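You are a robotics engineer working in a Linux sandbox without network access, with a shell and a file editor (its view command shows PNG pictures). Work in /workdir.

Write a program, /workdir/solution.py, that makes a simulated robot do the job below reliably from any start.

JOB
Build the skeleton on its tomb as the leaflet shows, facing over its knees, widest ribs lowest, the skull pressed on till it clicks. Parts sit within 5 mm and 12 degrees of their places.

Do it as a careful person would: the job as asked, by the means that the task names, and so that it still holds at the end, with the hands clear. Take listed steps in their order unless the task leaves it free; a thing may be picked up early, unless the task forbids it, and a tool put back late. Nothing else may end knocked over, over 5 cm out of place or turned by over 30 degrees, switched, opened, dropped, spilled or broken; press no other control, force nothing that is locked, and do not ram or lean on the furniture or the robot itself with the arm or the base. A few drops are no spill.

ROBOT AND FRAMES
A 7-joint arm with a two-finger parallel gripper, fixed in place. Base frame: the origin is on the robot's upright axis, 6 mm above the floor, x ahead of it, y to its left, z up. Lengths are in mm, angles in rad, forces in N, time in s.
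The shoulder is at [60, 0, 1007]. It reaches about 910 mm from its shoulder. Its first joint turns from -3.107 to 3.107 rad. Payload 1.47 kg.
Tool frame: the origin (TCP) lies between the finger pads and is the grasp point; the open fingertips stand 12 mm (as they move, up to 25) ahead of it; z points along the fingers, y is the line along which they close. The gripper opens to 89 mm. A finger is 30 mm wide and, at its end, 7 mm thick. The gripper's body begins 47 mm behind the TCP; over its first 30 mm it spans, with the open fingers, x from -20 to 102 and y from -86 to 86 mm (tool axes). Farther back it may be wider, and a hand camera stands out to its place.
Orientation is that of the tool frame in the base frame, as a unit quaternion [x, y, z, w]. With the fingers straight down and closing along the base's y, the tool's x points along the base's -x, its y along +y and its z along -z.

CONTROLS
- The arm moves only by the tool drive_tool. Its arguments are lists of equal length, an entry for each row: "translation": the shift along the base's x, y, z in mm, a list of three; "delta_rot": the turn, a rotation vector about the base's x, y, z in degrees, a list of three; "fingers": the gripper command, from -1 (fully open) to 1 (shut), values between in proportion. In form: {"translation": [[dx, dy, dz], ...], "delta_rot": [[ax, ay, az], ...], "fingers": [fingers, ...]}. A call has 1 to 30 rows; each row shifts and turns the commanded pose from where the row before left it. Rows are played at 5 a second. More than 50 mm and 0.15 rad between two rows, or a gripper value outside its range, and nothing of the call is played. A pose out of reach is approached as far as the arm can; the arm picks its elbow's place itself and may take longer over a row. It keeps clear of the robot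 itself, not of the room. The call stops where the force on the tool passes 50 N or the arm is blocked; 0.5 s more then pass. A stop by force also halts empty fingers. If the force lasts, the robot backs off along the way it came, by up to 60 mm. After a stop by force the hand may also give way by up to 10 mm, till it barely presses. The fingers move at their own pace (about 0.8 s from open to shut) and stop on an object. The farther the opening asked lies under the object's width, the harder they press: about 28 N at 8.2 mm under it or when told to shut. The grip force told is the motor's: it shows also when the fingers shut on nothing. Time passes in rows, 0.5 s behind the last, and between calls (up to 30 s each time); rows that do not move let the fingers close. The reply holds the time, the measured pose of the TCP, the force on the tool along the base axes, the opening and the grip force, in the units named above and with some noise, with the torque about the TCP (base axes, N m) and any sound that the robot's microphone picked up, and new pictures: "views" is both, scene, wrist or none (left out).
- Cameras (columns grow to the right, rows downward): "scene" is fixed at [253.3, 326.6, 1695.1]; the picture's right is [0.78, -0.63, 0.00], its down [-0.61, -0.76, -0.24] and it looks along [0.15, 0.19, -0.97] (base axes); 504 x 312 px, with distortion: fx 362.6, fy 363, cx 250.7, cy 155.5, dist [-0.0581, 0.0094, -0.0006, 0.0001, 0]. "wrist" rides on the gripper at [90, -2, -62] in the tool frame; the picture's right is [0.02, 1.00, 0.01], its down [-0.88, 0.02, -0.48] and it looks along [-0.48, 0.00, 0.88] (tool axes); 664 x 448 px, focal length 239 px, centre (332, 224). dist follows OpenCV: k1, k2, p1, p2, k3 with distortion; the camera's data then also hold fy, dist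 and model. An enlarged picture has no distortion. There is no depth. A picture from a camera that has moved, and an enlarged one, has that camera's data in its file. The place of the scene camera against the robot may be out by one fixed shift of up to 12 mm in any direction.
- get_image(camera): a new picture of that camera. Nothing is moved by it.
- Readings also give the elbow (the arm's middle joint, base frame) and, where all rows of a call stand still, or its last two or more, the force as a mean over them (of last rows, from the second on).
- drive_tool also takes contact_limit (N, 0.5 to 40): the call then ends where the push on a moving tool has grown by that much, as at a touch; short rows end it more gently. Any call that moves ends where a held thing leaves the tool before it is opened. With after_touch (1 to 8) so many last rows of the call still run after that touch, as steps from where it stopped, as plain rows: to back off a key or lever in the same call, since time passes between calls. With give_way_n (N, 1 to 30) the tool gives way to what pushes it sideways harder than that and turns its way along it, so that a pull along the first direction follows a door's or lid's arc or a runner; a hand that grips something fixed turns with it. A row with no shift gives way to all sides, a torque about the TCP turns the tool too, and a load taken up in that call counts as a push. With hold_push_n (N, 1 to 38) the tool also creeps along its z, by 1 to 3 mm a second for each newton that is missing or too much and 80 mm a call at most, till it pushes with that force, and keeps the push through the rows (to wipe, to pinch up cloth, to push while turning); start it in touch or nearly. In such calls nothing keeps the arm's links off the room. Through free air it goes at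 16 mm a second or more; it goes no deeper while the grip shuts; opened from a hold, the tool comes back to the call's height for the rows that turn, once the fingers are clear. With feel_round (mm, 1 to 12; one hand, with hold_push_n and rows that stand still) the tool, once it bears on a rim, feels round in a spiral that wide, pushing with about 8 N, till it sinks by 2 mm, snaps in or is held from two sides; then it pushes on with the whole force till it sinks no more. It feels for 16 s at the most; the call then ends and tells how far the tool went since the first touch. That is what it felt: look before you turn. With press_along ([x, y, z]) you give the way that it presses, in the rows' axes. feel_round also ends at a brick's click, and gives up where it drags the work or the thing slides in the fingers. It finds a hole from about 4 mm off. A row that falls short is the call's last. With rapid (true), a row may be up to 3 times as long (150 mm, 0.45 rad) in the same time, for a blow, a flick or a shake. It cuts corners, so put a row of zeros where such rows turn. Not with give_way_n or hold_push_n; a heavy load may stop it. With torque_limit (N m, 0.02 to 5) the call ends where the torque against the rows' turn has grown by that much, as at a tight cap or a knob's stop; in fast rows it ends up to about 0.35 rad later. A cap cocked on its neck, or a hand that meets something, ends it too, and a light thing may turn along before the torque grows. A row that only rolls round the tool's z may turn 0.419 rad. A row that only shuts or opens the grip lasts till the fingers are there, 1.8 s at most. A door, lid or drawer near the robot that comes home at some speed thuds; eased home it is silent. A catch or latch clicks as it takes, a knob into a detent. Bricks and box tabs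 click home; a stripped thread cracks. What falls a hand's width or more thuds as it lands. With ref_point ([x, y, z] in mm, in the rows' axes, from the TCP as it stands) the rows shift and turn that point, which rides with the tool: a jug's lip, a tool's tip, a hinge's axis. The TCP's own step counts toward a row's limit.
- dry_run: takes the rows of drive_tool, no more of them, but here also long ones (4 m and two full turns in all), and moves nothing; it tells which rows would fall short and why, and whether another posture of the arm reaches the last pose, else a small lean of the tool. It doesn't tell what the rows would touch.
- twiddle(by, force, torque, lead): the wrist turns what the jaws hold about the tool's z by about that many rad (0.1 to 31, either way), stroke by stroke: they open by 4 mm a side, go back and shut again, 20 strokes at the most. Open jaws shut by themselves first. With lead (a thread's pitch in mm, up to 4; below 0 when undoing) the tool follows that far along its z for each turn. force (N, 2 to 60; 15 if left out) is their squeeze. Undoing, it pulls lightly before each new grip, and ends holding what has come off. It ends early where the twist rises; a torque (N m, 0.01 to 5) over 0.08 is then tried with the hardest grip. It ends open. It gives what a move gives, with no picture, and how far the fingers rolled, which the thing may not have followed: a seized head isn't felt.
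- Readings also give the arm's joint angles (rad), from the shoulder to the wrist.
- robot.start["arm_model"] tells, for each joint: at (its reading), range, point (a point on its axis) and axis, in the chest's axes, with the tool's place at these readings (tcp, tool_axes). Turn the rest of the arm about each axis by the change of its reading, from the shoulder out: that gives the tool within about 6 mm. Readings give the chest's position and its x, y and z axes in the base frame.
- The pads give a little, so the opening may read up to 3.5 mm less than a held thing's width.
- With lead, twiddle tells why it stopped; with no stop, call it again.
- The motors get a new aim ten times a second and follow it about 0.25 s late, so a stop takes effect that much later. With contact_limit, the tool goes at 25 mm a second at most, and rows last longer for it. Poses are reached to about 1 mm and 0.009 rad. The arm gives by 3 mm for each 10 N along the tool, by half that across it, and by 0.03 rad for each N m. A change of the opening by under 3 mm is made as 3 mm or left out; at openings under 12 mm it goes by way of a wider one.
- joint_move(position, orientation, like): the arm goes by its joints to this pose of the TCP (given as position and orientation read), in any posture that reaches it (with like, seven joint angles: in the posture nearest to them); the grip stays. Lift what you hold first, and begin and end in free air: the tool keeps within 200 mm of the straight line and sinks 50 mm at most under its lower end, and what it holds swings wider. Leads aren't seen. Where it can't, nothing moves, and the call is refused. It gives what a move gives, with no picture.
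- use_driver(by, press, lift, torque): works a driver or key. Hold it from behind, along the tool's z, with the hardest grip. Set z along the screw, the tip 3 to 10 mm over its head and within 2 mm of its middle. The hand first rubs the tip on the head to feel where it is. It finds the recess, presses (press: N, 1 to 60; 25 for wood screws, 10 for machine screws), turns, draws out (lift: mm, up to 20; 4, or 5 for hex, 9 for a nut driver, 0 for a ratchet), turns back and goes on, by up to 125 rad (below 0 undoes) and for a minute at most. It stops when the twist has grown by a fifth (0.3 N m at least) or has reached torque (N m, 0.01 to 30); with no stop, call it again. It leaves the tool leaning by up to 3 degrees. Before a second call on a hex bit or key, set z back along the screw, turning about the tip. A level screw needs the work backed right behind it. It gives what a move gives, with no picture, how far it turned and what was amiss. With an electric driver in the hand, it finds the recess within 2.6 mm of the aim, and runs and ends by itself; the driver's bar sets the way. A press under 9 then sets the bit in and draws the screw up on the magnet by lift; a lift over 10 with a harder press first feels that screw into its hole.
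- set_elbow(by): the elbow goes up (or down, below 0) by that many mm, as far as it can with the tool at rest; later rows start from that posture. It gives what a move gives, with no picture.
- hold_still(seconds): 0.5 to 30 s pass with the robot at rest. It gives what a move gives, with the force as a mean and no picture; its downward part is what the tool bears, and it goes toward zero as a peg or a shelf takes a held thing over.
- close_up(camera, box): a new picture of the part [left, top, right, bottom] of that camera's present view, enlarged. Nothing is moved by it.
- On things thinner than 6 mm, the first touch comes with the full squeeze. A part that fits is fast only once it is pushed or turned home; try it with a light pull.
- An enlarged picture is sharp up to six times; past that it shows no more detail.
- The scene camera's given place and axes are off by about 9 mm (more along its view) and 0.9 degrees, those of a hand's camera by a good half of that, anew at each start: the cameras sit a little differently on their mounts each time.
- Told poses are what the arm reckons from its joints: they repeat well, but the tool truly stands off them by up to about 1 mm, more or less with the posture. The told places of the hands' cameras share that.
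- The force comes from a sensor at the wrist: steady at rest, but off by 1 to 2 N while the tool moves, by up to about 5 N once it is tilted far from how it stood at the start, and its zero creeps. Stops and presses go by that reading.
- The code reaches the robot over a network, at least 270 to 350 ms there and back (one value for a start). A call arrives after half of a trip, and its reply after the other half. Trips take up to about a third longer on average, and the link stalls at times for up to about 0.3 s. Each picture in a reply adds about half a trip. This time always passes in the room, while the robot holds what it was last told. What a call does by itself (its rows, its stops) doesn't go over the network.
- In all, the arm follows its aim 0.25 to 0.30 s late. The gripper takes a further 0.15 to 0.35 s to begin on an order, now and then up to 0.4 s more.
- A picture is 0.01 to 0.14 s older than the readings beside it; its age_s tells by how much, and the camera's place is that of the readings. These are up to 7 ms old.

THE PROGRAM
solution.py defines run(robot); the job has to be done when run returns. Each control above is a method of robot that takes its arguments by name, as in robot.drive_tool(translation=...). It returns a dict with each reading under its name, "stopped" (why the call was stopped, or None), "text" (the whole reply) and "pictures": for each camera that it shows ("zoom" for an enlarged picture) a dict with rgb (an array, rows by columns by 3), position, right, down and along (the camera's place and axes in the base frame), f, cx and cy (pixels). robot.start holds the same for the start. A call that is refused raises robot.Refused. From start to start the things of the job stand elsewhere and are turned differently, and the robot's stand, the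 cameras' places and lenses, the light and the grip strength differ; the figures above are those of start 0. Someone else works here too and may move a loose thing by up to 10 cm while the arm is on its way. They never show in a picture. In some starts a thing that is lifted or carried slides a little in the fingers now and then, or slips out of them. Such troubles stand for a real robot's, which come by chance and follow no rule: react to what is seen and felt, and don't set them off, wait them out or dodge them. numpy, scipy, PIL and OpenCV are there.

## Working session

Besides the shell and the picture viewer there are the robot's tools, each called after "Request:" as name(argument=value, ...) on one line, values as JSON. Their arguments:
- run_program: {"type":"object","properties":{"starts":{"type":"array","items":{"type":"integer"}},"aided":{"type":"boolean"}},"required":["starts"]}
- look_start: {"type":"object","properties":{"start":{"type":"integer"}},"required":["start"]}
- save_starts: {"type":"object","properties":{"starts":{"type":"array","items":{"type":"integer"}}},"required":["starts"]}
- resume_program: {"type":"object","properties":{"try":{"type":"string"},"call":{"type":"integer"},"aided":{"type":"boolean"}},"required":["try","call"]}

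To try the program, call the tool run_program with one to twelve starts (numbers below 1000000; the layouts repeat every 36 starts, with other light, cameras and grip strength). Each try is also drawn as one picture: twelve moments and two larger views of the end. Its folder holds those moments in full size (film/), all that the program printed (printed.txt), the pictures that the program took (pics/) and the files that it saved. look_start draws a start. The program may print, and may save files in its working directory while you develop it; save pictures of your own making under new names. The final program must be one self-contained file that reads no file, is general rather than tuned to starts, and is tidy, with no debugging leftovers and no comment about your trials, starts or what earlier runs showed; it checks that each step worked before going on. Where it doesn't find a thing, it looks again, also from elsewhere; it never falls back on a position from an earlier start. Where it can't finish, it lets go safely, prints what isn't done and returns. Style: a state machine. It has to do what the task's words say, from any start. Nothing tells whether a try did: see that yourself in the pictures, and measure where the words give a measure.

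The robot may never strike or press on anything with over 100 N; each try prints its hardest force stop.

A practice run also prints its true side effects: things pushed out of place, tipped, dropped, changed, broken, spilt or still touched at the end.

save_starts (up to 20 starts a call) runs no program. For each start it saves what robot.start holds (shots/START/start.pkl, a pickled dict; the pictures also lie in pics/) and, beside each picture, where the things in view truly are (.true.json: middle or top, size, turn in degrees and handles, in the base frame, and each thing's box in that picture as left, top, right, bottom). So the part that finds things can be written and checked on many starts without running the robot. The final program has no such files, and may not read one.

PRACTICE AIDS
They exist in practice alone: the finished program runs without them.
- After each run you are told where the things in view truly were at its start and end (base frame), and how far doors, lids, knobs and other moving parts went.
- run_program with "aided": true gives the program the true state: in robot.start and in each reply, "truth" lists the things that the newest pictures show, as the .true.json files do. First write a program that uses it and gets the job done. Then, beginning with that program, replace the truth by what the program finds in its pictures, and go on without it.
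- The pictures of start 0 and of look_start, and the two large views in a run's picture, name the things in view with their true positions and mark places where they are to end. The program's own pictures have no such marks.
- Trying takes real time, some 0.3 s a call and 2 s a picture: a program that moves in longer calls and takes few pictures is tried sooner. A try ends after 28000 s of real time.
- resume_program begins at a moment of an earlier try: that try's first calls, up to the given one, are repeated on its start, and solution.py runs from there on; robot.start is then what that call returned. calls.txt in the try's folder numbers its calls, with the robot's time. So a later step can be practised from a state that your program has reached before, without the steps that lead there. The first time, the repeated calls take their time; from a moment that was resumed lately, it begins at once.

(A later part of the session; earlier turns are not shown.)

Request:
run_program(starts=[26,60,61,62,63,64,65,66,67,68,69,70])

```text
start 26: the program ran to its end; ended at 1116 s after 516 calls; force stops 0; side effects: none; picture: runs/049_start26/film.png
truly, at the start (base frame, mm): stone tomb middle [372.0, 284.0, 839.0], turned 30.0 degrees; pelvis middle [191.0, 319.0, 755.0], turned 79.0 degrees; vertebra middle [553.0, 349.0, 750.0], turned 92.0 degrees; vertebra middle [325.0, 138.0, 750.0], turned -165.0 degrees; wide rib ring middle [484.0, 238.0, 751.0], turned -169.0 degrees; middle rib ring middle [476.0, 444.0, 751.0], turned -48.0 degrees; narrow rib ring middle [614.0, 354.0, 751.0], turned 41.0 degrees; shoulder bone middle [374.0, 158.0, 751.0], turned 154.0 degrees; skeleton leg middle [291.0, 428.0, 791.0], turned -37.0 degrees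; skeleton arm middle [357.0, 481.0, 846.0], turned -37.0 degrees; skeleton leg middle [331.0, 397.0, 792.0], turned -37.0 degrees; skeleton arm middle [386.0, 518.0, 846.0], turned -37.0 degrees; skull middle [152.0, 493.0, 768.0], turned -100.0 degrees; limb holder middle [360.0, 478.0, 781.0], turned -37.0 degrees; skeleton leaflet middle [606.0, 563.0, 867.0], turned -47.0 degrees; pumpkin knob middle [187.0, 621.0, 758.0], turned 117.0 degrees
truly, at the end (base frame, mm): stone tomb middle [372.0, 284.0, 839.0], turned 30.0 degrees; pelvis middle [365.0, 297.0, 829.0], turned 29.0 degrees; vertebra middle [364.0, 296.0, 846.0], turned 119.0 degrees; wide rib ring middle [372.0, 283.0, 870.0], turned 30.0 degrees; middle rib ring middle [371.0, 284.0, 885.0], turned 30.0 degrees; narrow rib ring middle [370.0, 286.0, 900.0], turned 30.0 degrees; shoulder bone middle [364.0, 297.0, 915.0], turned 30.0 degrees; skeleton leg middle [416.0, 251.0, 792.0], turned 30.0 degrees; skeleton arm middle [313.0, 267.0, 949.0], turned -150.0 degrees; skeleton leg middle [378.0, 229.0, 792.0], turned 30.0 degrees; skeleton arm middle [416.0, 328.0, 952.0], turned 30.0 degrees; skull middle [366.0, 294.0, 948.0], turned 30.0 degrees
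AIM: the skull is not seen well in the fingers
All bones are on the tomb and the skull has clicked.

start 60: the program ran to its end; ended at 928 s after 436 calls; force stops 0; side effects: none; picture: runs/049_start60/film.png
truly, at the start (base frame, mm): stone tomb middle [405.0, 517.0, 834.0], turned 25.0 degrees; pelvis middle [386.0, 408.0, 757.0], turned -26.0 degrees; vertebra middle [549.0, 309.0, 753.0], turned -64.0 degrees; vertebra middle [299.0, 449.0, 753.0], turned 47.0 degrees; wide rib ring middle [470.0, 343.0, 754.0], turned 156.0 degrees; middle rib ring middle [519.0, 421.0, 754.0], turned 143.0 degrees; narrow rib ring middle [460.0, 243.0, 754.0], turned -158.0 degrees; shoulder bone middle [639.0, 468.0, 754.0], turned 160.0 degrees; skeleton leg middle [221.0, 573.0, 791.0], turned -32.0 degrees; skeleton arm middle [278.0, 626.0, 841.0], turned -32.0 degrees; skeleton leg middle [261.0, 548.0, 791.0], turned -32.0 degrees; skeleton arm middle [301.0, 662.0, 841.0], turned -32.0 degrees; skull middle [513.0, 632.0, 770.0], turned -120.0 degrees; limb holder middle [281.0, 624.0, 782.0], turned -32.0 degrees
truly, at the end (base frame, mm): stone tomb middle [405.0, 517.0, 834.0], turned 26.0 degrees; pelvis middle [399.0, 529.0, 825.0], turned -154.0 degrees; vertebra middle [399.0, 529.0, 840.0], turned -64.0 degrees; vertebra middle [399.0, 529.0, 851.0], turned 26.0 degrees; wide rib ring middle [405.0, 517.0, 863.0], turned 26.0 degrees; middle rib ring middle [405.0, 518.0, 877.0], turned 26.0 degrees; narrow rib ring middle [404.0, 519.0, 890.0], turned 25.0 degrees; shoulder bone middle [399.0, 530.0, 903.0], turned -154.0 degrees; skeleton leg middle [407.0, 467.0, 791.0], turned 26.0 degrees; skeleton arm middle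 [350.0, 506.0, 935.0], turned -154.0 degrees; skeleton leg middle [444.0, 484.0, 791.0], turned 26.0 degrees; skeleton arm middle [448.0, 553.0, 935.0], turned 26.0 degrees; skull middle [401.0, 526.0, 933.0], turned 25.0 degrees; skeleton leaflet middle [691.0, 700.0, 891.0], turned -51.0 degrees; limb holder middle [280.0, 623.0, 782.0], turned -32.0 degrees
All bones are on the tomb and the skull has clicked.

start 61: the program ran to its end; ended at 1308 s after 646 calls; force stops 0; side effects: none; picture: runs/049_start61/film.png
truly, at the start (base frame, mm): stone tomb middle [505.0, 499.0, 826.0], turned -159.0 degrees; pelvis middle [535.0, 262.0, 746.0], turned 84.0 degrees; vertebra middle [433.0, 408.0, 742.0], turned 162.0 degrees; vertebra middle [224.0, 425.0, 742.0], turned -108.0 degrees; wide rib ring middle [333.0, 459.0, 743.0], turned -117.0 degrees; middle rib ring middle [425.0, 320.0, 743.0], turned -119.0 degrees; narrow rib ring middle [496.0, 383.0, 743.0], turned 37.0 degrees; shoulder bone middle [647.0, 419.0, 743.0], turned -57.0 degrees; skeleton leg middle [220.0, 547.0, 781.0], turned -69.0 degrees; skeleton arm middle [300.0, 557.0, 833.0], turned -69.0 degrees; skeleton leg middle [238.0, 502.0, 781.0], turned -69.0 degrees; skeleton arm middle [341.0, 573.0, 833.0], turned -69.0 degrees; skull middle [288.0, 352.0, 760.0], turned 4.0 degrees; limb holder middle [301.0, 553.0, 772.0], turned -69.0 degrees
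truly, at the end (base frame, mm): stone tomb middle [505.0, 498.0, 826.0], turned -160.0 degrees; pelvis middle [510.0, 485.0, 817.0], turned -160.0 degrees; vertebra middle [510.0, 485.0, 832.0], turned 113.0 degrees; wide rib ring middle [505.0, 498.0, 856.0], turned 20.0 degrees; middle rib ring middle [505.0, 497.0, 870.0], turned -159.0 degrees; narrow rib ring middle [506.0, 496.0, 884.0], turned -158.0 degrees; shoulder bone middle [510.0, 485.0, 898.0], turned 20.0 degrees; skeleton leg middle [508.0, 550.0, 781.0], turned -160.0 degrees; skeleton arm middle [563.0, 505.0, 930.0], turned 20.0 degrees; skeleton leg middle [469.0, 536.0, 781.0], turned -160.0 degrees; skeleton arm middle [457.0, 465.0, 930.0], turned -160.0 degrees; skull middle [509.0, 488.0, 929.0], turned -160.0 degrees; limb holder middle [301.0, 553.0, 772.0], turned -69.0 degrees; pumpkin knob middle [276.0, 729.0, 750.0], turned 153.0 degrees; battery candle middle [234.0, 788.0, 771.0], turned 148.0 degrees; lantern roof middle [400.0, 824.0, 766.0], turned -58.0 degrees
CARRY: the bone has slipped out
GRIP: the fingers did not close on the skull
All bones are on the tomb and the skull has clicked.

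start 62: the program ran to its end; ended at 885 s after 427 calls; force stops 0; side effects: none; picture: runs/049_start62/film.png
truly, at the start (base frame, mm): stone tomb middle [372.0, 284.0, 839.0], turned 30.0 degrees; pelvis middle [191.0, 319.0, 755.0], turned 79.0 degrees; vertebra middle [553.0, 349.0, 750.0], turned 92.0 degrees; vertebra middle [325.0, 138.0, 750.0], turned -165.0 degrees; wide rib ring middle [484.0, 238.0, 751.0], turned -169.0 degrees; middle rib ring middle [476.0, 444.0, 751.0], turned -48.0 degrees; narrow rib ring middle [614.0, 354.0, 751.0], turned 41.0 degrees; shoulder bone middle [374.0, 158.0, 751.0], turned 154.0 degrees; skeleton leg middle [291.0, 428.0, 791.0], turned -37.0 degrees; skeleton arm middle [357.0, 481.0, 846.0], turned -37.0 degrees; skeleton leg middle [331.0, 397.0, 792.0], turned -37.0 degrees; skeleton arm middle [386.0, 518.0, 846.0], turned -37.0 degrees; skull middle [152.0, 493.0, 768.0], turned -100.0 degrees; limb holder middle [360.0, 478.0, 781.0], turned -37.0 degrees; pumpkin knob middle [187.0, 621.0, 758.0], turned 117.0 degrees
truly, at the end (base frame, mm): stone tomb middle [372.0, 284.0, 839.0], turned 30.0 degrees; pelvis middle [365.0, 297.0, 829.0], turned 30.0 degrees; vertebra middle [364.0, 296.0, 846.0], turned 120.0 degrees; wide rib ring middle [372.0, 284.0, 870.0], turned 30.0 degrees; middle rib ring middle [372.0, 285.0, 885.0], turned 30.0 degrees; narrow rib ring middle [371.0, 286.0, 900.0], turned 30.0 degrees; shoulder bone middle [364.0, 297.0, 915.0], turned 29.0 degrees; skeleton leg middle [377.0, 229.0, 792.0], turned 30.0 degrees; skeleton arm middle [312.0, 268.0, 949.0], turned -151.0 degrees; skeleton leg middle [416.0, 251.0, 792.0], turned 30.0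 degrees; skeleton arm middle [416.0, 326.0, 949.0], turned 29.0 degrees; skull middle [366.0, 294.0, 948.0], turned 31.0 degrees
All bones are on the tomb and the skull has clicked.

start 63: the program ran to its end; ended at 896 s after 448 calls; force stops 0; side effects: none; picture: runs/049_start63/film.png
truly, at the start (base frame, mm): stone tomb middle [334.0, 387.0, 840.0], turned -41.0 degrees; pelvis middle [375.0, 201.0, 756.0], turned 126.0 degrees; vertebra middle [494.0, 475.0, 751.0], turned -95.0 degrees; vertebra middle [139.0, 392.0, 751.0], turned -169.0 degrees; wide rib ring middle [307.0, 277.0, 753.0], turned 15.0 degrees; middle rib ring middle [460.0, 298.0, 753.0], turned -103.0 degrees; narrow rib ring middle [63.0, 626.0, 753.0], turned -10.0 degrees; shoulder bone middle [420.0, 519.0, 752.0], turned 54.0 degrees; skeleton leg middle [159.0, 531.0, 793.0], turned -38.0 degrees; skeleton arm middle [226.0, 583.0, 847.0], turned -38.0 degrees; skeleton leg middle [199.0, 500.0, 793.0], turned -38.0 degrees; skeleton arm middle [254.0, 620.0, 847.0], turned -38.0 degrees; skull middle [103.0, 437.0, 770.0], turned 155.0 degrees
truly, at the end (base frame, mm): stone tomb middle [334.0, 387.0, 840.0], turned -41.0 degrees; pelvis middle [343.0, 399.0, 830.0], turned -41.0 degrees; vertebra middle [343.0, 399.0, 846.0], turned 51.0 degrees; vertebra middle [343.0, 399.0, 858.0], turned -40.0 degrees; wide rib ring middle [334.0, 388.0, 871.0], turned -40.0 degrees; middle rib ring middle [334.0, 388.0, 886.0], turned -40.0 degrees; narrow rib ring middle [335.0, 390.0, 901.0], turned -40.0 degrees; shoulder bone middle [343.0, 399.0, 915.0], turned -41.0 degrees; skeleton leg middle [284.0, 364.0, 793.0], turned -41.0 degrees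; skeleton arm middle [298.0, 438.0, 949.0], turned 139.0 degrees; skeleton leg middle [319.0, 335.0, 793.0], turned -41.0 degrees; skeleton arm middle [388.0, 361.0, 949.0], turned -41.0 degrees; skull middle [341.0, 396.0, 948.0], turned -41.0 degrees; limb holder middle [227.0, 580.0, 783.0], turned -38.0 degrees; pumpkin knob middle [99.0, 727.0, 760.0], turned 136.0 degrees
All bones are on the tomb and the skull has clicked.

start 64: the program ran to its end; ended at 997 s after 489 calls; force stops 0; side effects: none; picture: runs/049_start64/film.png
truly, at the start (base frame, mm): stone tomb middle [402.0, 283.0, 819.0], turned -57.0 degrees; pelvis middle [293.0, 250.0, 744.0], turned -58.0 degrees; vertebra middle [550.0, 254.0, 740.0], turned -69.0 degrees; vertebra middle [267.0, 355.0, 740.0], turned 41.0 degrees; wide rib ring middle [404.0, 111.0, 741.0], turned -35.0 degrees; middle rib ring middle [470.0, 473.0, 741.0], turned 33.0 degrees; narrow rib ring middle [133.0, 413.0, 741.0], turned -152.0 degrees; shoulder bone middle [208.0, 321.0, 741.0], turned 132.0 degrees; skeleton leg middle [251.0, 495.0, 777.0], turned -46.0 degrees; skeleton arm middle [317.0, 532.0, 825.0], turned -46.0 degrees; skeleton leg middle [282.0, 462.0, 777.0], turned -46.0 degrees; skeleton arm middle [347.0, 560.0, 825.0], turned -46.0 degrees; skull middle [202.0, 568.0, 756.0], turned -45.0 degrees; battery candle middle [173.0, 663.0, 772.0], turned 81.0 degrees
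truly, at the end (base frame, mm): stone tomb middle [403.0, 283.0, 819.0], turned -57.0 degrees; pelvis middle [414.0, 291.0, 810.0], turned 123.0 degrees; vertebra middle [414.0, 290.0, 835.0], turned -148.0 degrees; vertebra middle [413.0, 291.0, 825.0], turned -57.0 degrees; wide rib ring middle [402.0, 283.0, 847.0], turned -57.0 degrees; middle rib ring middle [404.0, 284.0, 860.0], turned -57.0 degrees; narrow rib ring middle [405.0, 285.0, 873.0], turned -57.0 degrees; shoulder bone middle [414.0, 291.0, 886.0], turned -57.0 degrees; skeleton leg middle [354.0, 275.0, 777.0], turned -57.0 degrees; skeleton arm middle [442.0, 246.0, 916.0], turned -57.0 degrees; skeleton leg middle [376.0, 242.0, 777.0], turned -57.0 degrees; skeleton arm middle [385.0, 335.0, 917.0], turned 123.0 degrees; skull middle [411.0, 289.0, 915.0], turned -57.0 degrees; limb holder middle [319.0, 528.0, 768.0], turned -46.0 degrees; pumpkin knob middle [263.0, 611.0, 750.0], turned 102.0 degrees; battery candle middle [173.0, 663.0, 772.0], turned 81.0 degrees
GRIP: the fingers did not close on the vertebra
All bones are on the tomb and the skull has clicked.

start 65: the program ran to its end; ended at 883 s after 439 calls; force stops 0; side effects: none; picture: runs/049_start65/film.png
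truly, at the start (base frame, mm): stone tomb middle [368.0, 369.0, 831.0], turned -25.0 degrees; pelvis middle [486.0, 383.0, 756.0], turned 92.0 degrees; vertebra middle [417.0, 242.0, 752.0], turned 91.0 degrees; vertebra middle [75.0, 415.0, 752.0], turned -8.0 degrees; wide rib ring middle [362.0, 203.0, 753.0], turned 169.0 degrees; middle rib ring middle [274.0, 333.0, 753.0], turned -28.0 degrees; narrow rib ring middle [166.0, 375.0, 753.0], turned -169.0 degrees; shoulder bone middle [341.0, 257.0, 753.0], turned -130.0 degrees; skeleton leg middle [176.0, 557.0, 789.0], turned -54.0 degrees; skeleton arm middle [246.0, 584.0, 837.0], turned -54.0 degrees; skeleton leg middle [203.0, 520.0, 789.0], turned -54.0 degrees; skeleton arm middle [279.0, 609.0, 837.0], turned -54.0 degrees; skull middle [367.0, 534.0, 768.0], turned -28.0 degrees
truly, at the end (base frame, mm): stone tomb middle [368.0, 369.0, 831.0], turned -25.0 degrees; pelvis middle [374.0, 381.0, 822.0], turned -25.0 degrees; vertebra middle [374.0, 381.0, 847.0], turned -25.0 degrees; vertebra middle [374.0, 381.0, 837.0], turned -115.0 degrees; wide rib ring middle [369.0, 369.0, 859.0], turned -25.0 degrees; middle rib ring middle [369.0, 370.0, 872.0], turned -25.0 degrees; narrow rib ring middle [370.0, 372.0, 885.0], turned -25.0 degrees; shoulder bone middle [374.0, 381.0, 898.0], turned 155.0 degrees; skeleton leg middle [332.0, 337.0, 789.0], turned -25.0 degrees; skeleton arm middle [326.0, 403.0, 928.0], turned 155.0 degrees; skeleton leg middle [368.0, 320.0, 789.0], turned -25.0 degrees; skeleton arm middle [422.0, 359.0, 928.0], turned -25.0 degrees; skull middle [373.0, 379.0, 927.0], turned -25.0 degrees
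All bones are on the tomb and the skull has clicked.

start 66: the program ran to its end; ended at 894 s after 425 calls; force stops 0; side effects: none; picture: runs/049_start66/film.png
truly, at the start (base frame, mm): stone tomb middle [358.0, 464.0, 837.0], turned -113.0 degrees; pelvis middle [367.0, 294.0, 756.0], turned -63.0 degrees; vertebra middle [482.0, 513.0, 751.0], turned 158.0 degrees; vertebra middle [137.0, 544.0, 751.0], turned -126.0 degrees; wide rib ring middle [277.0, 345.0, 753.0], turned 118.0 degrees; middle rib ring middle [421.0, 393.0, 753.0], turned 120.0 degrees; narrow rib ring middle [454.0, 450.0, 753.0], turned -123.0 degrees; shoulder bone middle [527.0, 430.0, 752.0], turned -122.0 degrees; skeleton leg middle [215.0, 566.0, 791.0], turned -29.0 degrees; skeleton arm middle [271.0, 626.0, 843.0], turned -29.0 degrees; skeleton leg middle [258.0, 543.0, 791.0], turned -29.0 degrees; skeleton arm middle [292.0, 665.0, 843.0], turned -29.0 degrees; skull middle [154.0, 450.0, 769.0], turned 95.0 degrees; limb holder middle [274.0, 623.0, 781.0], turned -29.0 degrees; pumpkin knob middle [163.0, 738.0, 760.0], turned 130.0 degrees; battery candle middle [77.0, 844.0, 781.0], turned 125.0 degrees
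truly, at the end (base frame, mm): stone tomb middle [358.0, 464.0, 837.0], turned -113.0 degrees; pelvis middle [371.0, 459.0, 827.0], turned 67.0 degrees; vertebra middle [371.0, 458.0, 843.0], turned 68.0 degrees; wide rib ring middle [358.0, 464.0, 867.0], turned -113.0 degrees; middle rib ring middle [359.0, 463.0, 881.0], turned -113.0 degrees; narrow rib ring middle [360.0, 463.0, 896.0], turned -113.0 degrees; shoulder bone middle [371.0, 458.0, 909.0], turned -113.0 degrees; skeleton leg middle [322.0, 502.0, 791.0], turned -113.0 degrees; skeleton arm middle [393.0, 511.0, 942.0], turned 67.0 degrees; skeleton leg middle [305.0, 462.0, 791.0], turned -113.0 degrees; skeleton arm middle [349.0, 406.0, 942.0], turned -113.0 degrees; skull middle [368.0, 459.0, 941.0], turned -113.0 degrees; limb holder middle [274.0, 624.0, 781.0], turned -28.0 degrees; pumpkin knob middle [163.0, 738.0, 760.0], turned 130.0 degrees; battery candle middle [77.0, 844.0, 781.0], turned 125.0 degrees; skeleton leaflet middle [524.0, 727.0, 889.0], turned -40.0 degrees
All bones are on the tomb and the skull has clicked.

start 67: the program ran to its end; ended at 845 s after 419 calls; force stops 0; side effects: none; picture: runs/049_start67/film.png
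truly, at the start (base frame, mm): stone tomb middle [436.0, 394.0, 829.0], turned 16.0 degrees; pelvis middle [324.0, 324.0, 754.0], turned 118.0 degrees; vertebra middle [373.0, 275.0, 750.0], turned 143.0 degrees; vertebra middle [596.0, 327.0, 750.0], turned -45.0 degrees; wide rib ring middle [370.0, 610.0, 751.0], turned -54.0 degrees; middle rib ring middle [475.0, 168.0, 751.0], turned 149.0 degrees; narrow rib ring middle [486.0, 514.0, 751.0], turned 142.0 degrees; shoulder bone middle [588.0, 394.0, 751.0], turned 20.0 degrees; skeleton leg middle [278.0, 465.0, 787.0], turned -39.0 degrees; skeleton arm middle [339.0, 509.0, 835.0], turned -39.0 degrees; skeleton leg middle [313.0, 436.0, 787.0], turned -39.0 degrees; skeleton arm middle [365.0, 541.0, 835.0], turned -39.0 degrees; skull middle [529.0, 312.0, 766.0], turned 46.0 degrees; limb holder middle [341.0, 506.0, 778.0], turned -39.0 degrees
truly, at the end (base frame, mm): stone tomb middle [436.0, 394.0, 829.0], turned 16.0 degrees; pelvis middle [432.0, 407.0, 820.0], turned -164.0 degrees; vertebra middle [432.0, 407.0, 835.0], turned 107.0 degrees; vertebra middle [432.0, 407.0, 845.0], turned -73.0 degrees; wide rib ring middle [436.0, 394.0, 857.0], turned 16.0 degrees; middle rib ring middle [435.0, 395.0, 870.0], turned 16.0 degrees; narrow rib ring middle [435.0, 397.0, 883.0], turned 16.0 degrees; shoulder bone middle [432.0, 407.0, 896.0], turned 16.0 degrees; skeleton leg middle [429.0, 346.0, 787.0], turned 16.0 degrees; skeleton arm middle [382.0, 392.0, 926.0], turned -164.0 degrees; skeleton leg middle [467.0, 357.0, 787.0], turned 16.0 degrees; skeleton arm middle [483.0, 421.0, 926.0], turned 16.0 degrees; skull middle [433.0, 404.0, 925.0], turned 17.0 degrees; limb holder middle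 [340.0, 506.0, 778.0], turned -39.0 degrees; pumpkin knob middle [342.0, 705.0, 760.0], turned 161.0 degrees; battery candle middle [304.0, 753.0, 782.0], turned 150.0 degrees
All bones are on the tomb and the skull has clicked.

start 68: the program ran to its end; ended at 979 s after 486 calls; force stops 0; side effects: none; picture: runs/049_start68/film.png
truly, at the start (base frame, mm): stone tomb middle [398.0, 485.0, 831.0], turned -119.0 degrees; pelvis middle [546.0, 543.0, 748.0], turned -48.0 degrees; vertebra middle [608.0, 496.0, 743.0], turned 54.0 degrees; vertebra middle [525.0, 450.0, 743.0], turned 66.0 degrees; wide rib ring middle [552.0, 386.0, 745.0], turned -110.0 degrees; middle rib ring middle [443.0, 310.0, 745.0], turned 64.0 degrees; narrow rib ring middle [484.0, 384.0, 745.0], turned 74.0 degrees; shoulder bone middle [466.0, 609.0, 744.0], turned 100.0 degrees; skeleton leg middle [244.0, 530.0, 784.0], turned -33.0 degrees; skeleton arm middle [305.0, 586.0, 837.0], turned -33.0 degrees; skeleton leg middle [286.0, 503.0, 784.0], turned -33.0 degrees; skeleton arm middle [330.0, 625.0, 837.0], turned -33.0 degrees; skull middle [358.0, 354.0, 761.0], turned -153.0 degrees; limb holder middle [308.0, 584.0, 774.0], turned -33.0 degrees
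truly, at the end (base frame, mm): stone tomb middle [421.0, 464.0, 831.0], turned -119.0 degrees; pelvis middle [433.0, 458.0, 821.0], turned -119.0 degrees; vertebra middle [433.0, 457.0, 837.0], turned -122.0 degrees; vertebra middle [433.0, 457.0, 849.0], turned -116.0 degrees; wide rib ring middle [421.0, 464.0, 861.0], turned -119.0 degrees; middle rib ring middle [421.0, 464.0, 876.0], turned -119.0 degrees; narrow rib ring middle [423.0, 463.0, 891.0], turned -119.0 degrees; shoulder bone middle [434.0, 457.0, 905.0], turned 61.0 degrees; skeleton leg middle [388.0, 507.0, 784.0], turned -119.0 degrees; skeleton arm middle [406.0, 406.0, 938.0], turned -119.0 degrees; skeleton leg middle [367.0, 469.0, 784.0], turned -119.0 degrees; skeleton arm middle [462.0, 509.0, 939.0], turned 61.0 degrees; skull middle [431.0, 459.0, 937.0], turned -119.0 degrees; limb holder middle [308.0, 584.0, 774.0], turned -33.0 degrees; pumpkin knob middle [219.0, 725.0, 753.0], turned -174.0 degrees; battery candle middle [138.0, 750.0, 776.0], turned 144.0 degrees
All bones are on the tomb and the skull has clicked.

start 69: the program ran to its end; ended at 1058 s after 511 calls; force stops 0; side effects: none; picture: runs/049_start69/film.png
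truly, at the start (base frame, mm): stone tomb middle [470.0, 407.0, 839.0], turned 149.0 degrees; pelvis middle [453.0, 277.0, 759.0], turned 30.0 degrees; vertebra middle [273.0, 534.0, 755.0], turned -23.0 degrees; vertebra middle [510.0, 177.0, 755.0], turned -123.0 degrees; wide rib ring middle [509.0, 528.0, 756.0], turned -84.0 degrees; middle rib ring middle [584.0, 332.0, 756.0], turned -103.0 degrees; narrow rib ring middle [620.0, 267.0, 756.0], turned 136.0 degrees; shoulder bone middle [713.0, 369.0, 756.0], turned 78.0 degrees; skeleton leg middle [354.0, 565.0, 794.0], turned -29.0 degrees; skeleton arm middle [410.0, 623.0, 845.0], turned -29.0 degrees; skeleton leg middle [396.0, 542.0, 794.0], turned -29.0 degrees; skeleton arm middle [431.0, 661.0, 845.0], turned -29.0 degrees; skull middle [585.0, 472.0, 772.0], turned -54.0 degrees
truly, at the end (base frame, mm): stone tomb middle [470.0, 407.0, 839.0], turned 149.0 degrees; pelvis middle [463.0, 395.0, 830.0], turned 149.0 degrees; vertebra middle [463.0, 395.0, 845.0], turned -120.0 degrees; wide rib ring middle [470.0, 407.0, 868.0], turned 149.0 degrees; middle rib ring middle [470.0, 406.0, 882.0], turned 150.0 degrees; narrow rib ring middle [469.0, 405.0, 896.0], turned 149.0 degrees; shoulder bone middle [463.0, 395.0, 910.0], turned 150.0 degrees; skeleton leg middle [476.0, 458.0, 794.0], turned 149.0 degrees; skeleton arm middle [415.0, 423.0, 942.0], turned 150.0 degrees; skeleton leg middle [512.0, 437.0, 794.0], turned 149.0 degrees; skeleton arm middle [512.0, 367.0, 942.0], turned -30.0 degrees; skull middle [465.0, 397.0, 941.0], turned 150.0 degrees
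CARRY: the bone has slipped out
All bones are on the tomb and the skull has clicked.

start 70: the program ran to its end; ended at 872 s after 441 calls; force stops 0; side effects: none; picture: runs/049_start70/film.png
truly, at the start (base frame, mm): stone tomb middle [289.0, 450.0, 831.0], turned -51.0 degrees; pelvis middle [397.0, 396.0, 754.0], turned 78.0 degrees; vertebra middle [463.0, 380.0, 749.0], turned 83.0 degrees; vertebra middle [211.0, 323.0, 749.0], turned 97.0 degrees; wide rib ring middle [384.0, 200.0, 751.0], turned -134.0 degrees; middle rib ring middle [266.0, 353.0, 751.0], turned 74.0 degrees; narrow rib ring middle [377.0, 563.0, 751.0], turned 176.0 degrees; shoulder bone middle [412.0, 276.0, 750.0], turned 141.0 degrees; skeleton leg middle [162.0, 538.0, 788.0], turned -48.0 degrees; skeleton arm middle [231.0, 573.0, 837.0], turned -48.0 degrees; skeleton leg middle [193.0, 503.0, 788.0], turned -48.0 degrees; skeleton arm middle [263.0, 602.0, 837.0], turned -48.0 degrees; skull middle [137.0, 621.0, 767.0], turned 175.0 degrees; limb holder middle [233.0, 570.0, 778.0], turned -48.0 degrees
truly, at the end (base frame, mm): stone tomb middle [289.0, 450.0, 831.0], turned -51.0 degrees; pelvis middle [299.0, 459.0, 822.0], turned 129.0 degrees; vertebra middle [299.0, 459.0, 837.0], turned -51.0 degrees; vertebra middle [299.0, 459.0, 848.0], turned 38.0 degrees; wide rib ring middle [288.0, 450.0, 860.0], turned -51.0 degrees; middle rib ring middle [289.0, 451.0, 874.0], turned -51.0 degrees; narrow rib ring middle [291.0, 452.0, 887.0], turned -51.0 degrees; shoulder bone middle [300.0, 459.0, 901.0], turned 129.0 degrees; skeleton leg middle [240.0, 437.0, 788.0], turned -51.0 degrees; skeleton arm middle [265.0, 501.0,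 932.0], turned 129.0 degrees; skeleton leg middle [266.0, 405.0, 788.0], turned -51.0 degrees; skeleton arm middle [334.0, 416.0, 932.0], turned -51.0 degrees; skull middle [297.0, 457.0, 931.0], turned -51.0 degrees
All bones are on the tomb and the skull has clicked.
```

```bash
cd /workdir && grep -c TIGHT runs/049_*/log.txt | tr '\n' ' '; echo; grep -h TIGHT runs/049_*/log.txt | sed 's/np.float64//g; s/ *TIGHT route//' | tr -d '()' | tr '\n' ';' | cut -c1-2500; echo; ./lg.sh 049_start61 | head -12; grep -n -A12 'def rib' src/22_kit.py; grep -v 'fit#' runs/049_start26/log.txt | awk '/CHOOSE step 10/{f=1} f' | grep -v travel | head -44 | cut -c1-140
```

```text
runs/049_start26/log.txt:0 runs/049_start60/log.txt:0 runs/049_start61/log.txt:1 runs/049_start62/log.txt:0 runs/049_start63/log.txt:0 runs/049_start64/log.txt:0 runs/049_start65/log.txt:0 runs/049_start66/log.txt:0 runs/049_start67/log.txt:0 runs/049_start68/log.txt:0 runs/049_start69/log.txt:1 runs/049_start70/log.txt:0 
 [14.1, 22.5, 3.1] True; [21.1, 18.4, 1.1] True;

 STOP stopped in row 8: the held thing left the tool
 KEY c244 heard : thud
 !! Setback('the bone has slipped out')
 spot [385.5 458.9 737. ] wide rib ring 0.64 [384.1 459.3 737.3] yaw 46 lean 0
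 plan wide rib ring w 46.5 mid [-5. 0. 17.1] lean 10/10 sw 0.7/0.0 aside 39 to 5 cost 3.45
 plan middle rib ring w 47.8 mid [ 0. 0. 16.6] lean 5/5 sw 0.0/0.0 aside 16 to 6 cost 2.07
 plan narrow rib ring w 37.4 mid [ 0. 0. 17.8] lean 5/5 sw 0.0/0.0 aside 16 to 7 cost 2.07
[743s c372] NUDGE step 8
 spot [545.5 362.9 737. ] shoulder bone 0.97 [546.8 361.1 737.6] yaw 123 lean 0
 plan shoulder bone w 17.5 mid [-5. 0. 19.2] lean 5/5 sw 0.0/0.0 aside 50 to 8 cost 2.28
 plan skull w 40.1 mid [0. 0. 9.9] lean 0/0 sw 0.0/0.0 aside 29 to 9 cost 0.69
 !! Setback('the fingers did not close on the skull')
59:def rib_shape(half_width, half_depth):
60-    ring = circle(20) * (half_width, half_depth) - (0, half_depth)
61-    solids = [rod((*p, z), (*q, z), 2.55) for z in (3, 11) for p, q in zip(ring, np.roll(ring, 1, 0))]
62-    return Shape(solids + [drum(0, 0, 0, 14, 8.75), drum(0, -2 * half_depth, 0, 14, 4.75, 3.7)],
63-                 bore(0, 14, 3.75) + [arc(0, 0, 14, 8.75)])
64-
65-
66-def shoulder_shape():
67-    solids = [drum(0, 0, 0, 13, 8.75)]
68-    rims = bore(0, 13, 3.75) + [arc(0, 0, 13, 8.75, 40, 140), arc(0, 0, 13, 8.75, 220, 320)]
69-    for side, outward in ((1, 0), (-1, 180)):
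70-        solids += [drum(side * 34, 0, 0, 13, 8.15),
71-                   rod((side * 6, 0, 6.5), (side * 28, 0, 6.5), (1, 7, 6.5), (1, 5, 6.4))]
--
133:def rib_kind(name, half_width, half_depth):
134-    holds = [Hold((0, -half_depth, 9), heading(angle), {0: 0, 90: 0.3}.get(angle, 3)) for angle in range(0, 180, 15)]
135-    return Kind(name, rib_shape(half_width, half_depth), holds, reversible=True)
136-
137-
138-def skull_holds():
139-    lines = [unit(np.array(line, float)) for line in itertools.product((1, 0, -1), repeat=3) if line > (0, 0, 0)]
140-    return [Hold(CRANIUM, line, 1 - np.abs(line).max()) for line in lines if abs(line[2]) < 0.9]
141-
142-
143-THIGH, SHIN, UNDER_KNEE = (0, -25.5, 8.5), (0, -52.3, -26), (0, -51.5, -15)
144-LEG_HOLDS = [Hold(THIGH, X), Hold(THIGH, UP, 4), Hold(SHIN, X, 4),
145-             Hold(SHIN, Y, 4, span=22), Hold(UNDER_KNEE, Y, 6, span=22)]
[902s c428] CHOOSE step 10
[902s c428] PRESS step 10
   drive True err [-0.  -0.1  3.1] F [-0.5  0.6  5.6] op 0.0
   KEY c436 heard : snap
[923s c438] CHOOSE step 10
   cpu 32.3
   plan arm w 10.8 mid [ 0.   0.  16.9] lean 12/10 sw 0.0/1.1 aside 15 to 10 cost 2.66 x [-1.   0.   0.2]
[923s c438] APPROACH step 10
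[960s c442] GRIP step 10
   drive True err [0.8 0.8 0.8] F [0.4 1.4 0.9] op 22.0
   drive True err [0.3 0.4 0.7] F [0.  0.7 1. ] op 10.5
[975s c449] CARRY step 10
[996s c460] AIM step 10
   cpu 4.4
[996s c462] INSERT step 10
   KEY c467 stopped in row 11 : the force on the tool changed by as much as was asked; the commanded pose now lies on the row's line, as far
   drive False err [ 0.4 -0.   3.5] F [0.6 1.1 7.7] op 10.5
   drive True err [0.9 0.4 2.2] F [0.6 1.5 7.9] op 10.5
   KEY c470 stopped in row 4 : the force on the tool changed by as much as was asked; the commanded pose now lies on the row's line, as far 
   drive False err [2.8 1.5 8.4] F [ 3.6  3.6 14. ] op 10.5
   KEY c471 stopped in row 4 : the force on the tool changed by as much as was asked; the commanded pose now lies on the row's line, as far 
   drive False err [4.  2.1 7.4] F [0.9 1.9 2.8] op 10.5
   KEY c472 stopped in row 3 : the force on the tool changed by as much as was asked; the commanded pose now lies on the row's line, as far 
   drive False err [4.8 3.  5.5] F [1.  1.3 3.5] op 10.5
   drive True err [ 4.   2.9 -0.6] F [0.3 1.7 0.3] op 10.5
   cpu 9.2
[1026s c473] RELEASE step 10
   drive True err [ 4.   2.9 -0.6] F [0.4 1.5 0.7] op 18.0
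[1032s c476] CHOOSE step 11
   plan arm w 10.8 mid [ 0.   0.  10.9] lean 3/1 sw 0.0/0.0 aside 15 to 11 cost 0.70 x [-1.  0.  0.]
[1032s c476] APPROACH step 11
[1039s c480] GRIP step 11
   drive True err [ 0.3 -0.  -0.5] F [0.5 1.4 0.5] op 22.0
   drive True err [ 0.2 -0.1 -0.4] F [-0.1  1.   0.6] op 10.5
[1055s c487] CARRY step 11
[1066s c491] AIM step 11
   cpu 4.3
[1066s c493] INSERT step 11
   drive True err [-0.2 -0.3 -0.6] F [0.5 1.8 0.4] op 10.5
   drive True err [-0.4 -0.3 -0.2] F [0.2 1.6 0.5] op 10.5
   cpu 8.5
[1089s c500] RELEASE step 11
   drive True err [-0.3 -0.2 -0.1] F [0.1 1.6 0.6] op 18.0
[1094s c503] CHOOSE step 12
```

```bash
cd /workdir && awk '/APPROACH step 10/{f=1} /CHOOSE step 11/{f=0} /INSPECT/{f=1} f' runs/049_start26/log.txt | awk '/fitted/{n++; if(n>2 && $4<=m) next; if($4>m)m=$4} !/fitted/{n=0;m=0} {print}' | grep -v 'see_place \(leg\|skull\|shoul\)' | grep -v 'KEY\|travel' | cut -c1-110; sed -n 143,175p src/22_kit.py; sed -n 92,118p src/22_kit.py
```

```text
[923s c438] APPROACH step 10
   fit#668 measure_loose arm 0.98 d [-0.8 -0.1 -0. ] r [-0.2 -0.4  0.1] 
[960s c442] GRIP step 10
   drive True err [0.8 0.8 0.8] F [0.4 1.4 0.9] op 22.0
   drive True err [0.3 0.4 0.7] F [0.  0.7 1. ] op 10.5
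[975s c449] CARRY step 10
[996s c460] AIM step 10
   fit#669 fitted arm 0.71 d [0.5 2.1 0.1] r [-2.4 -0.  -0.5] 
   fit#670 fitted arm 0.70 d [0.6 2.1 0. ] r [-2.4 -0.  -0.6] 
   fit#673 fitted arm 0.79 d [0.1 2.7 0.9] r [-3.1  0.  -0.9] 
   fit#676 fitted arm 0.80 d [0.5 2.3 0.3] r [-3.4 -0.  -4.4] 
   fit#810 measure_seat shoulder bone 0.97 d [ 0.3  0.8 -0.1] r [ 0.1 -0.  -0.3] 
   cpu 4.4
[996s c462] INSERT step 10
   fit#811 fitted arm 0.62 d [-0.1  0.1  0. ] r [-0.   0.   0.1] 
   fit#812 fitted arm 0.62 d [ 1.9 -0.1 -1.7] r [ 0.  -0.   0.1] 
   fit#814 fitted arm 0.63 d [ 1.9 -0.4 -0.6] r [-0.1  0.   0.5] 
   fit#815 fitted arm 0.69 d [ 1.1  0.6 -0.1] r [-0.9 -0.  -0.5] 
   fit#885 fitted arm 0.70 d [-0.3 -0.9  0.6] r [ 0.   2.1 -5.3] 
   drive False err [ 0.4 -0.   3.5] F [0.6 1.1 7.7] op 10.5
   drive True err [0.9 0.4 2.2] F [0.6 1.5 7.9] op 10.5
   fit#952 fitted arm 0.63 d [ 0.1 -0.   0.1] r [ 0. -0. -0.] 
   fit#953 fitted arm 0.66 d [-0.4  0.1  1. ] r [-0.  0.  0.] 
   fit#956 fitted arm 0.70 d [-0.2  0.6  0.5] r [-0.8 -0.  -0.4] 
   fit#959 fitted arm 0.71 d [ 0.3  0.2 -0.1] r [-1.1 -0.  -3.9] 
   fit#1025 fitted arm 0.72 d [ 1.2 -1.  -0.3] r [ 0.   3.4 -3.4] 
   drive False err [2.8 1.5 8.4] F [ 3.6  3.6 14. ] op 10.5
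   drive False err [4.  2.1 7.4] F [0.9 1.9 2.8] op 10.5
   drive False err [4.8 3.  5.5] F [1.  1.3 3.5] op 10.5
   drive True err [ 4.   2.9 -0.6] F [0.3 1.7 0.3] op 10.5
   cpu 9.2
[1026s c473] RELEASE step 10
   drive True err [ 4.   2.9 -0.6] F [0.4 1.5 0.7] op 18.0
   fit#1093 release arm 0.43 d [-0.6  0.7 -1.1] r [ 3.4 -0.3  4.1] 
[1094s c503] INSPECT step 12
   fit#1520 measure_box tomb 0.49 d [0.6 0.7 0. ] r [0.  0.  0.1] 
   fit#1545 see_place arm 0.45 d [1.5 0.9 1.7] r [ 0.3 -0.   1.6] 
   fit#1546 see_place arm 0.47 d [1.7 0.3 1.7] r [-3.4 -2.  -4.2] 
   fit#1547 see_place arm 0.39 d [0.1 1.5 1.7] r [5.7 4.2 6. ] 
   fit#1548 see_place arm 0.44 d [0.1 1.  2.1] r [-0.6  2.2  1.3] 
   fit#1549 see_place arm 0.44 d [1.4 0.9 1.8] r [-3.2 -1.8 -3.3] 
   fit#1550 see_place arm 0.32 d [ 1.4 -0.3  5. ] r [4.4 3.3 3.2] 
   fit#1551 see_place arm 0.48 d [1.6 0.3 1.8] r [-0.2  0.2  0.7] 
   fit#1552 see_place arm 0.49 d [1.6 0.2 1.9] r [-0.1  0.  -4.3] 
   fit#1553 see_place arm 0.47 d [1.8 0.4 1.5] r [-0.3  0.2  5.5] 
   fit#1554 see_place arm 0.64 d [-0.6 -1.2 -0.5] r [ 0.9 -1.8  0.4] 
   fit#1555 see_place arm 0.65 d [-0.6 -1.2 -0.5] r [ 0.9 -1.8 -4.5] 
   fit#1556 see_place arm 0.39 d [ 0.6 -1.8 -0.9] r [-5.3 -3.5  5.7] 
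   fit#1557 see_place arm 0.41 d [ 0.7 -2.  -0.7] r [-2.3 -2.8  0.6] 
   fit#1558 see_place arm 0.64 d [-0.7 -1.2 -0.5] r [ 4.5  0.1 -4.4] 
   fit#1559 see_place arm 0.26 d [ 1.1 -0.7 -0.2] r [ 1.9 -1.1 -3.5] 
   fit#1560 see_place arm 0.64 d [-0.6 -1.2 -0.5] r [-2.6 -3.8  0.4] 
   fit#1561 see_place arm 0.49 d [-0.9 -0.5 -1. ] r [ 0.9  0.6 -5.2] 
   fit#1562 see_place arm 0.64 d [-0.6 -1.2 -0.5] r [-2.6 -4.   5.3] 
END 1115s calls 516 cpu 216
THIGH, SHIN, UNDER_KNEE = (0, -25.5, 8.5), (0, -52.3, -26), (0, -51.5, -15)
LEG_HOLDS = [Hold(THIGH, X), Hold(THIGH, UP, 4), Hold(SHIN, X, 4),
             Hold(SHIN, Y, 4, span=22), Hold(UNDER_KNEE, Y, 6, span=22)]
ARM_HOLDS = [Hold((34.5, 0, 35), Y), Hold((33.5, 0, 30), (5, 0, -1), 6), Hold((15, 0, 10), (-1, 0, 6), 6)]
SHOULDER_HOLDS = ([Hold((x, 0, 8), Y, abs(x) / 9) for x in (0, 34, -34)]
                  + [Hold((0, y, 6.5), UP, 4, depth=4) for y in (7, -7)])

TOMB, HOLDER, HOLDER_BLOCK = tomb_shape(), holder_shape(HOLDER_SOCKETS), holder_shape()
LEG = Kind("leg", leg_shape(), LEG_HOLDS, (0, 1, 1), tumbles_about="x", pegged=True)
ARM = Kind("arm", arm_shape(), ARM_HOLDS, (-1, 0, 1), tumbles_about="y", pegged=True)
PELVIS = Kind("pelvis", pelvis_shape(), [Hold((0, 0, 14), Y), Hold((0, 0, 16), X, 1)], UP, (0, 180), "x")
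VERTEBRA = Kind("vertebra", vertebra_shape(), [Hold((0, 0, 9), heading(angle)) for angle in range(0, 180, 15)],
                UP, (0, 90, 180, 270), reversible=True)
WIDE_RIBS = rib_kind("wide rib ring", 26.3, 17.0)
MIDDLE_RIBS = rib_kind("middle rib ring", 21.3, 15.5)
NARROW_RIBS = rib_kind("narrow rib ring", 16.3, 14.0)
SHOULDERS = Kind("shoulder bone", shoulder_shape(), SHOULDER_HOLDS, UP, (0, 180), "x", reversible=True)
SKULL = Kind("skull", skull_shape(), skull_holds(), (0, -1, 0.8), tumbles_about="any")

# The leaflet's steps: each bone and its place on the tomb.
STEPS = [(LEG, standing((21, -14, TOP), 0)), (LEG, standing((-21, -14, TOP), 0))]
STEPS += [(kind, shift(0, POST[1], TOP + height)) for kind, height in (
    (PELVIS, 0), (VERTEBRA, 20), (VERTEBRA, 31), (WIDE_RIBS, 42), (MIDDLE_RIBS, 56), (NARROW_RIBS, 70),
    (SHOULDERS, 84), (SKULL, 97))]
STEPS += [(ARM, standing((34, POST[1], TOP + 97), 0)), (ARM, standing((-34, POST[1], TOP + 97), 180))]


def step_of(kind):
    return [kind for kind, _ in STEPS].index(kind)


    depth: float = 14.0
    span: float = np.inf


class Kind(Shape):
    """A kind of bone.

    holds: where it can be gripped.
    best_seen_from: where the camera should be while the bone is held.
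    symmetries: the turns about z after which it is the same.
    tumbles_about: fallen over, it has this axis either level or upright.
    pegged: it is a limb with a peg, not a bone with a hole for the post.
    reversible: it is the same upside down."""

    def __init__(self, name, shape, holds, best_seen_from=UP, symmetries=(0,), tumbles_about="z",
                 pegged=False, reversible=False):
        super().__init__(shape.solids, shape.rims)
        self.name, self.holds, self.best_seen_from = name, holds, unit(np.array(best_seen_from, float))
        self.symmetries, self.tumbles_about = symmetries, tumbles_about
        self.pegged, self.reversible = pegged, reversible
        self.radius = norm(self.skin() - self.skin().mean(0), axis=1).max()

    def attitudes(self, fallen):
        """Turns that cover the ways in which it may lie."""
        tips = [np.eye(4)]
        if fallen:
            tips += [turn("x", angle) for angle in (90, 180, 270)] + [turn("y", angle) for angle in (90, 270)]
```

```bash
cd /workdir/runs/049_start26 && python3 -c "
import cv2,numpy as np
r=lambda n:cv2.imread(f'f{n}.jpg')[:,:664]
cv2.imwrite('/workdir/tmp/v1.png',np.vstack([np.hstack([r(676),r(885)]),np.hstack([r(1025),r(1093)])]))"
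```

```text
(no output)
```

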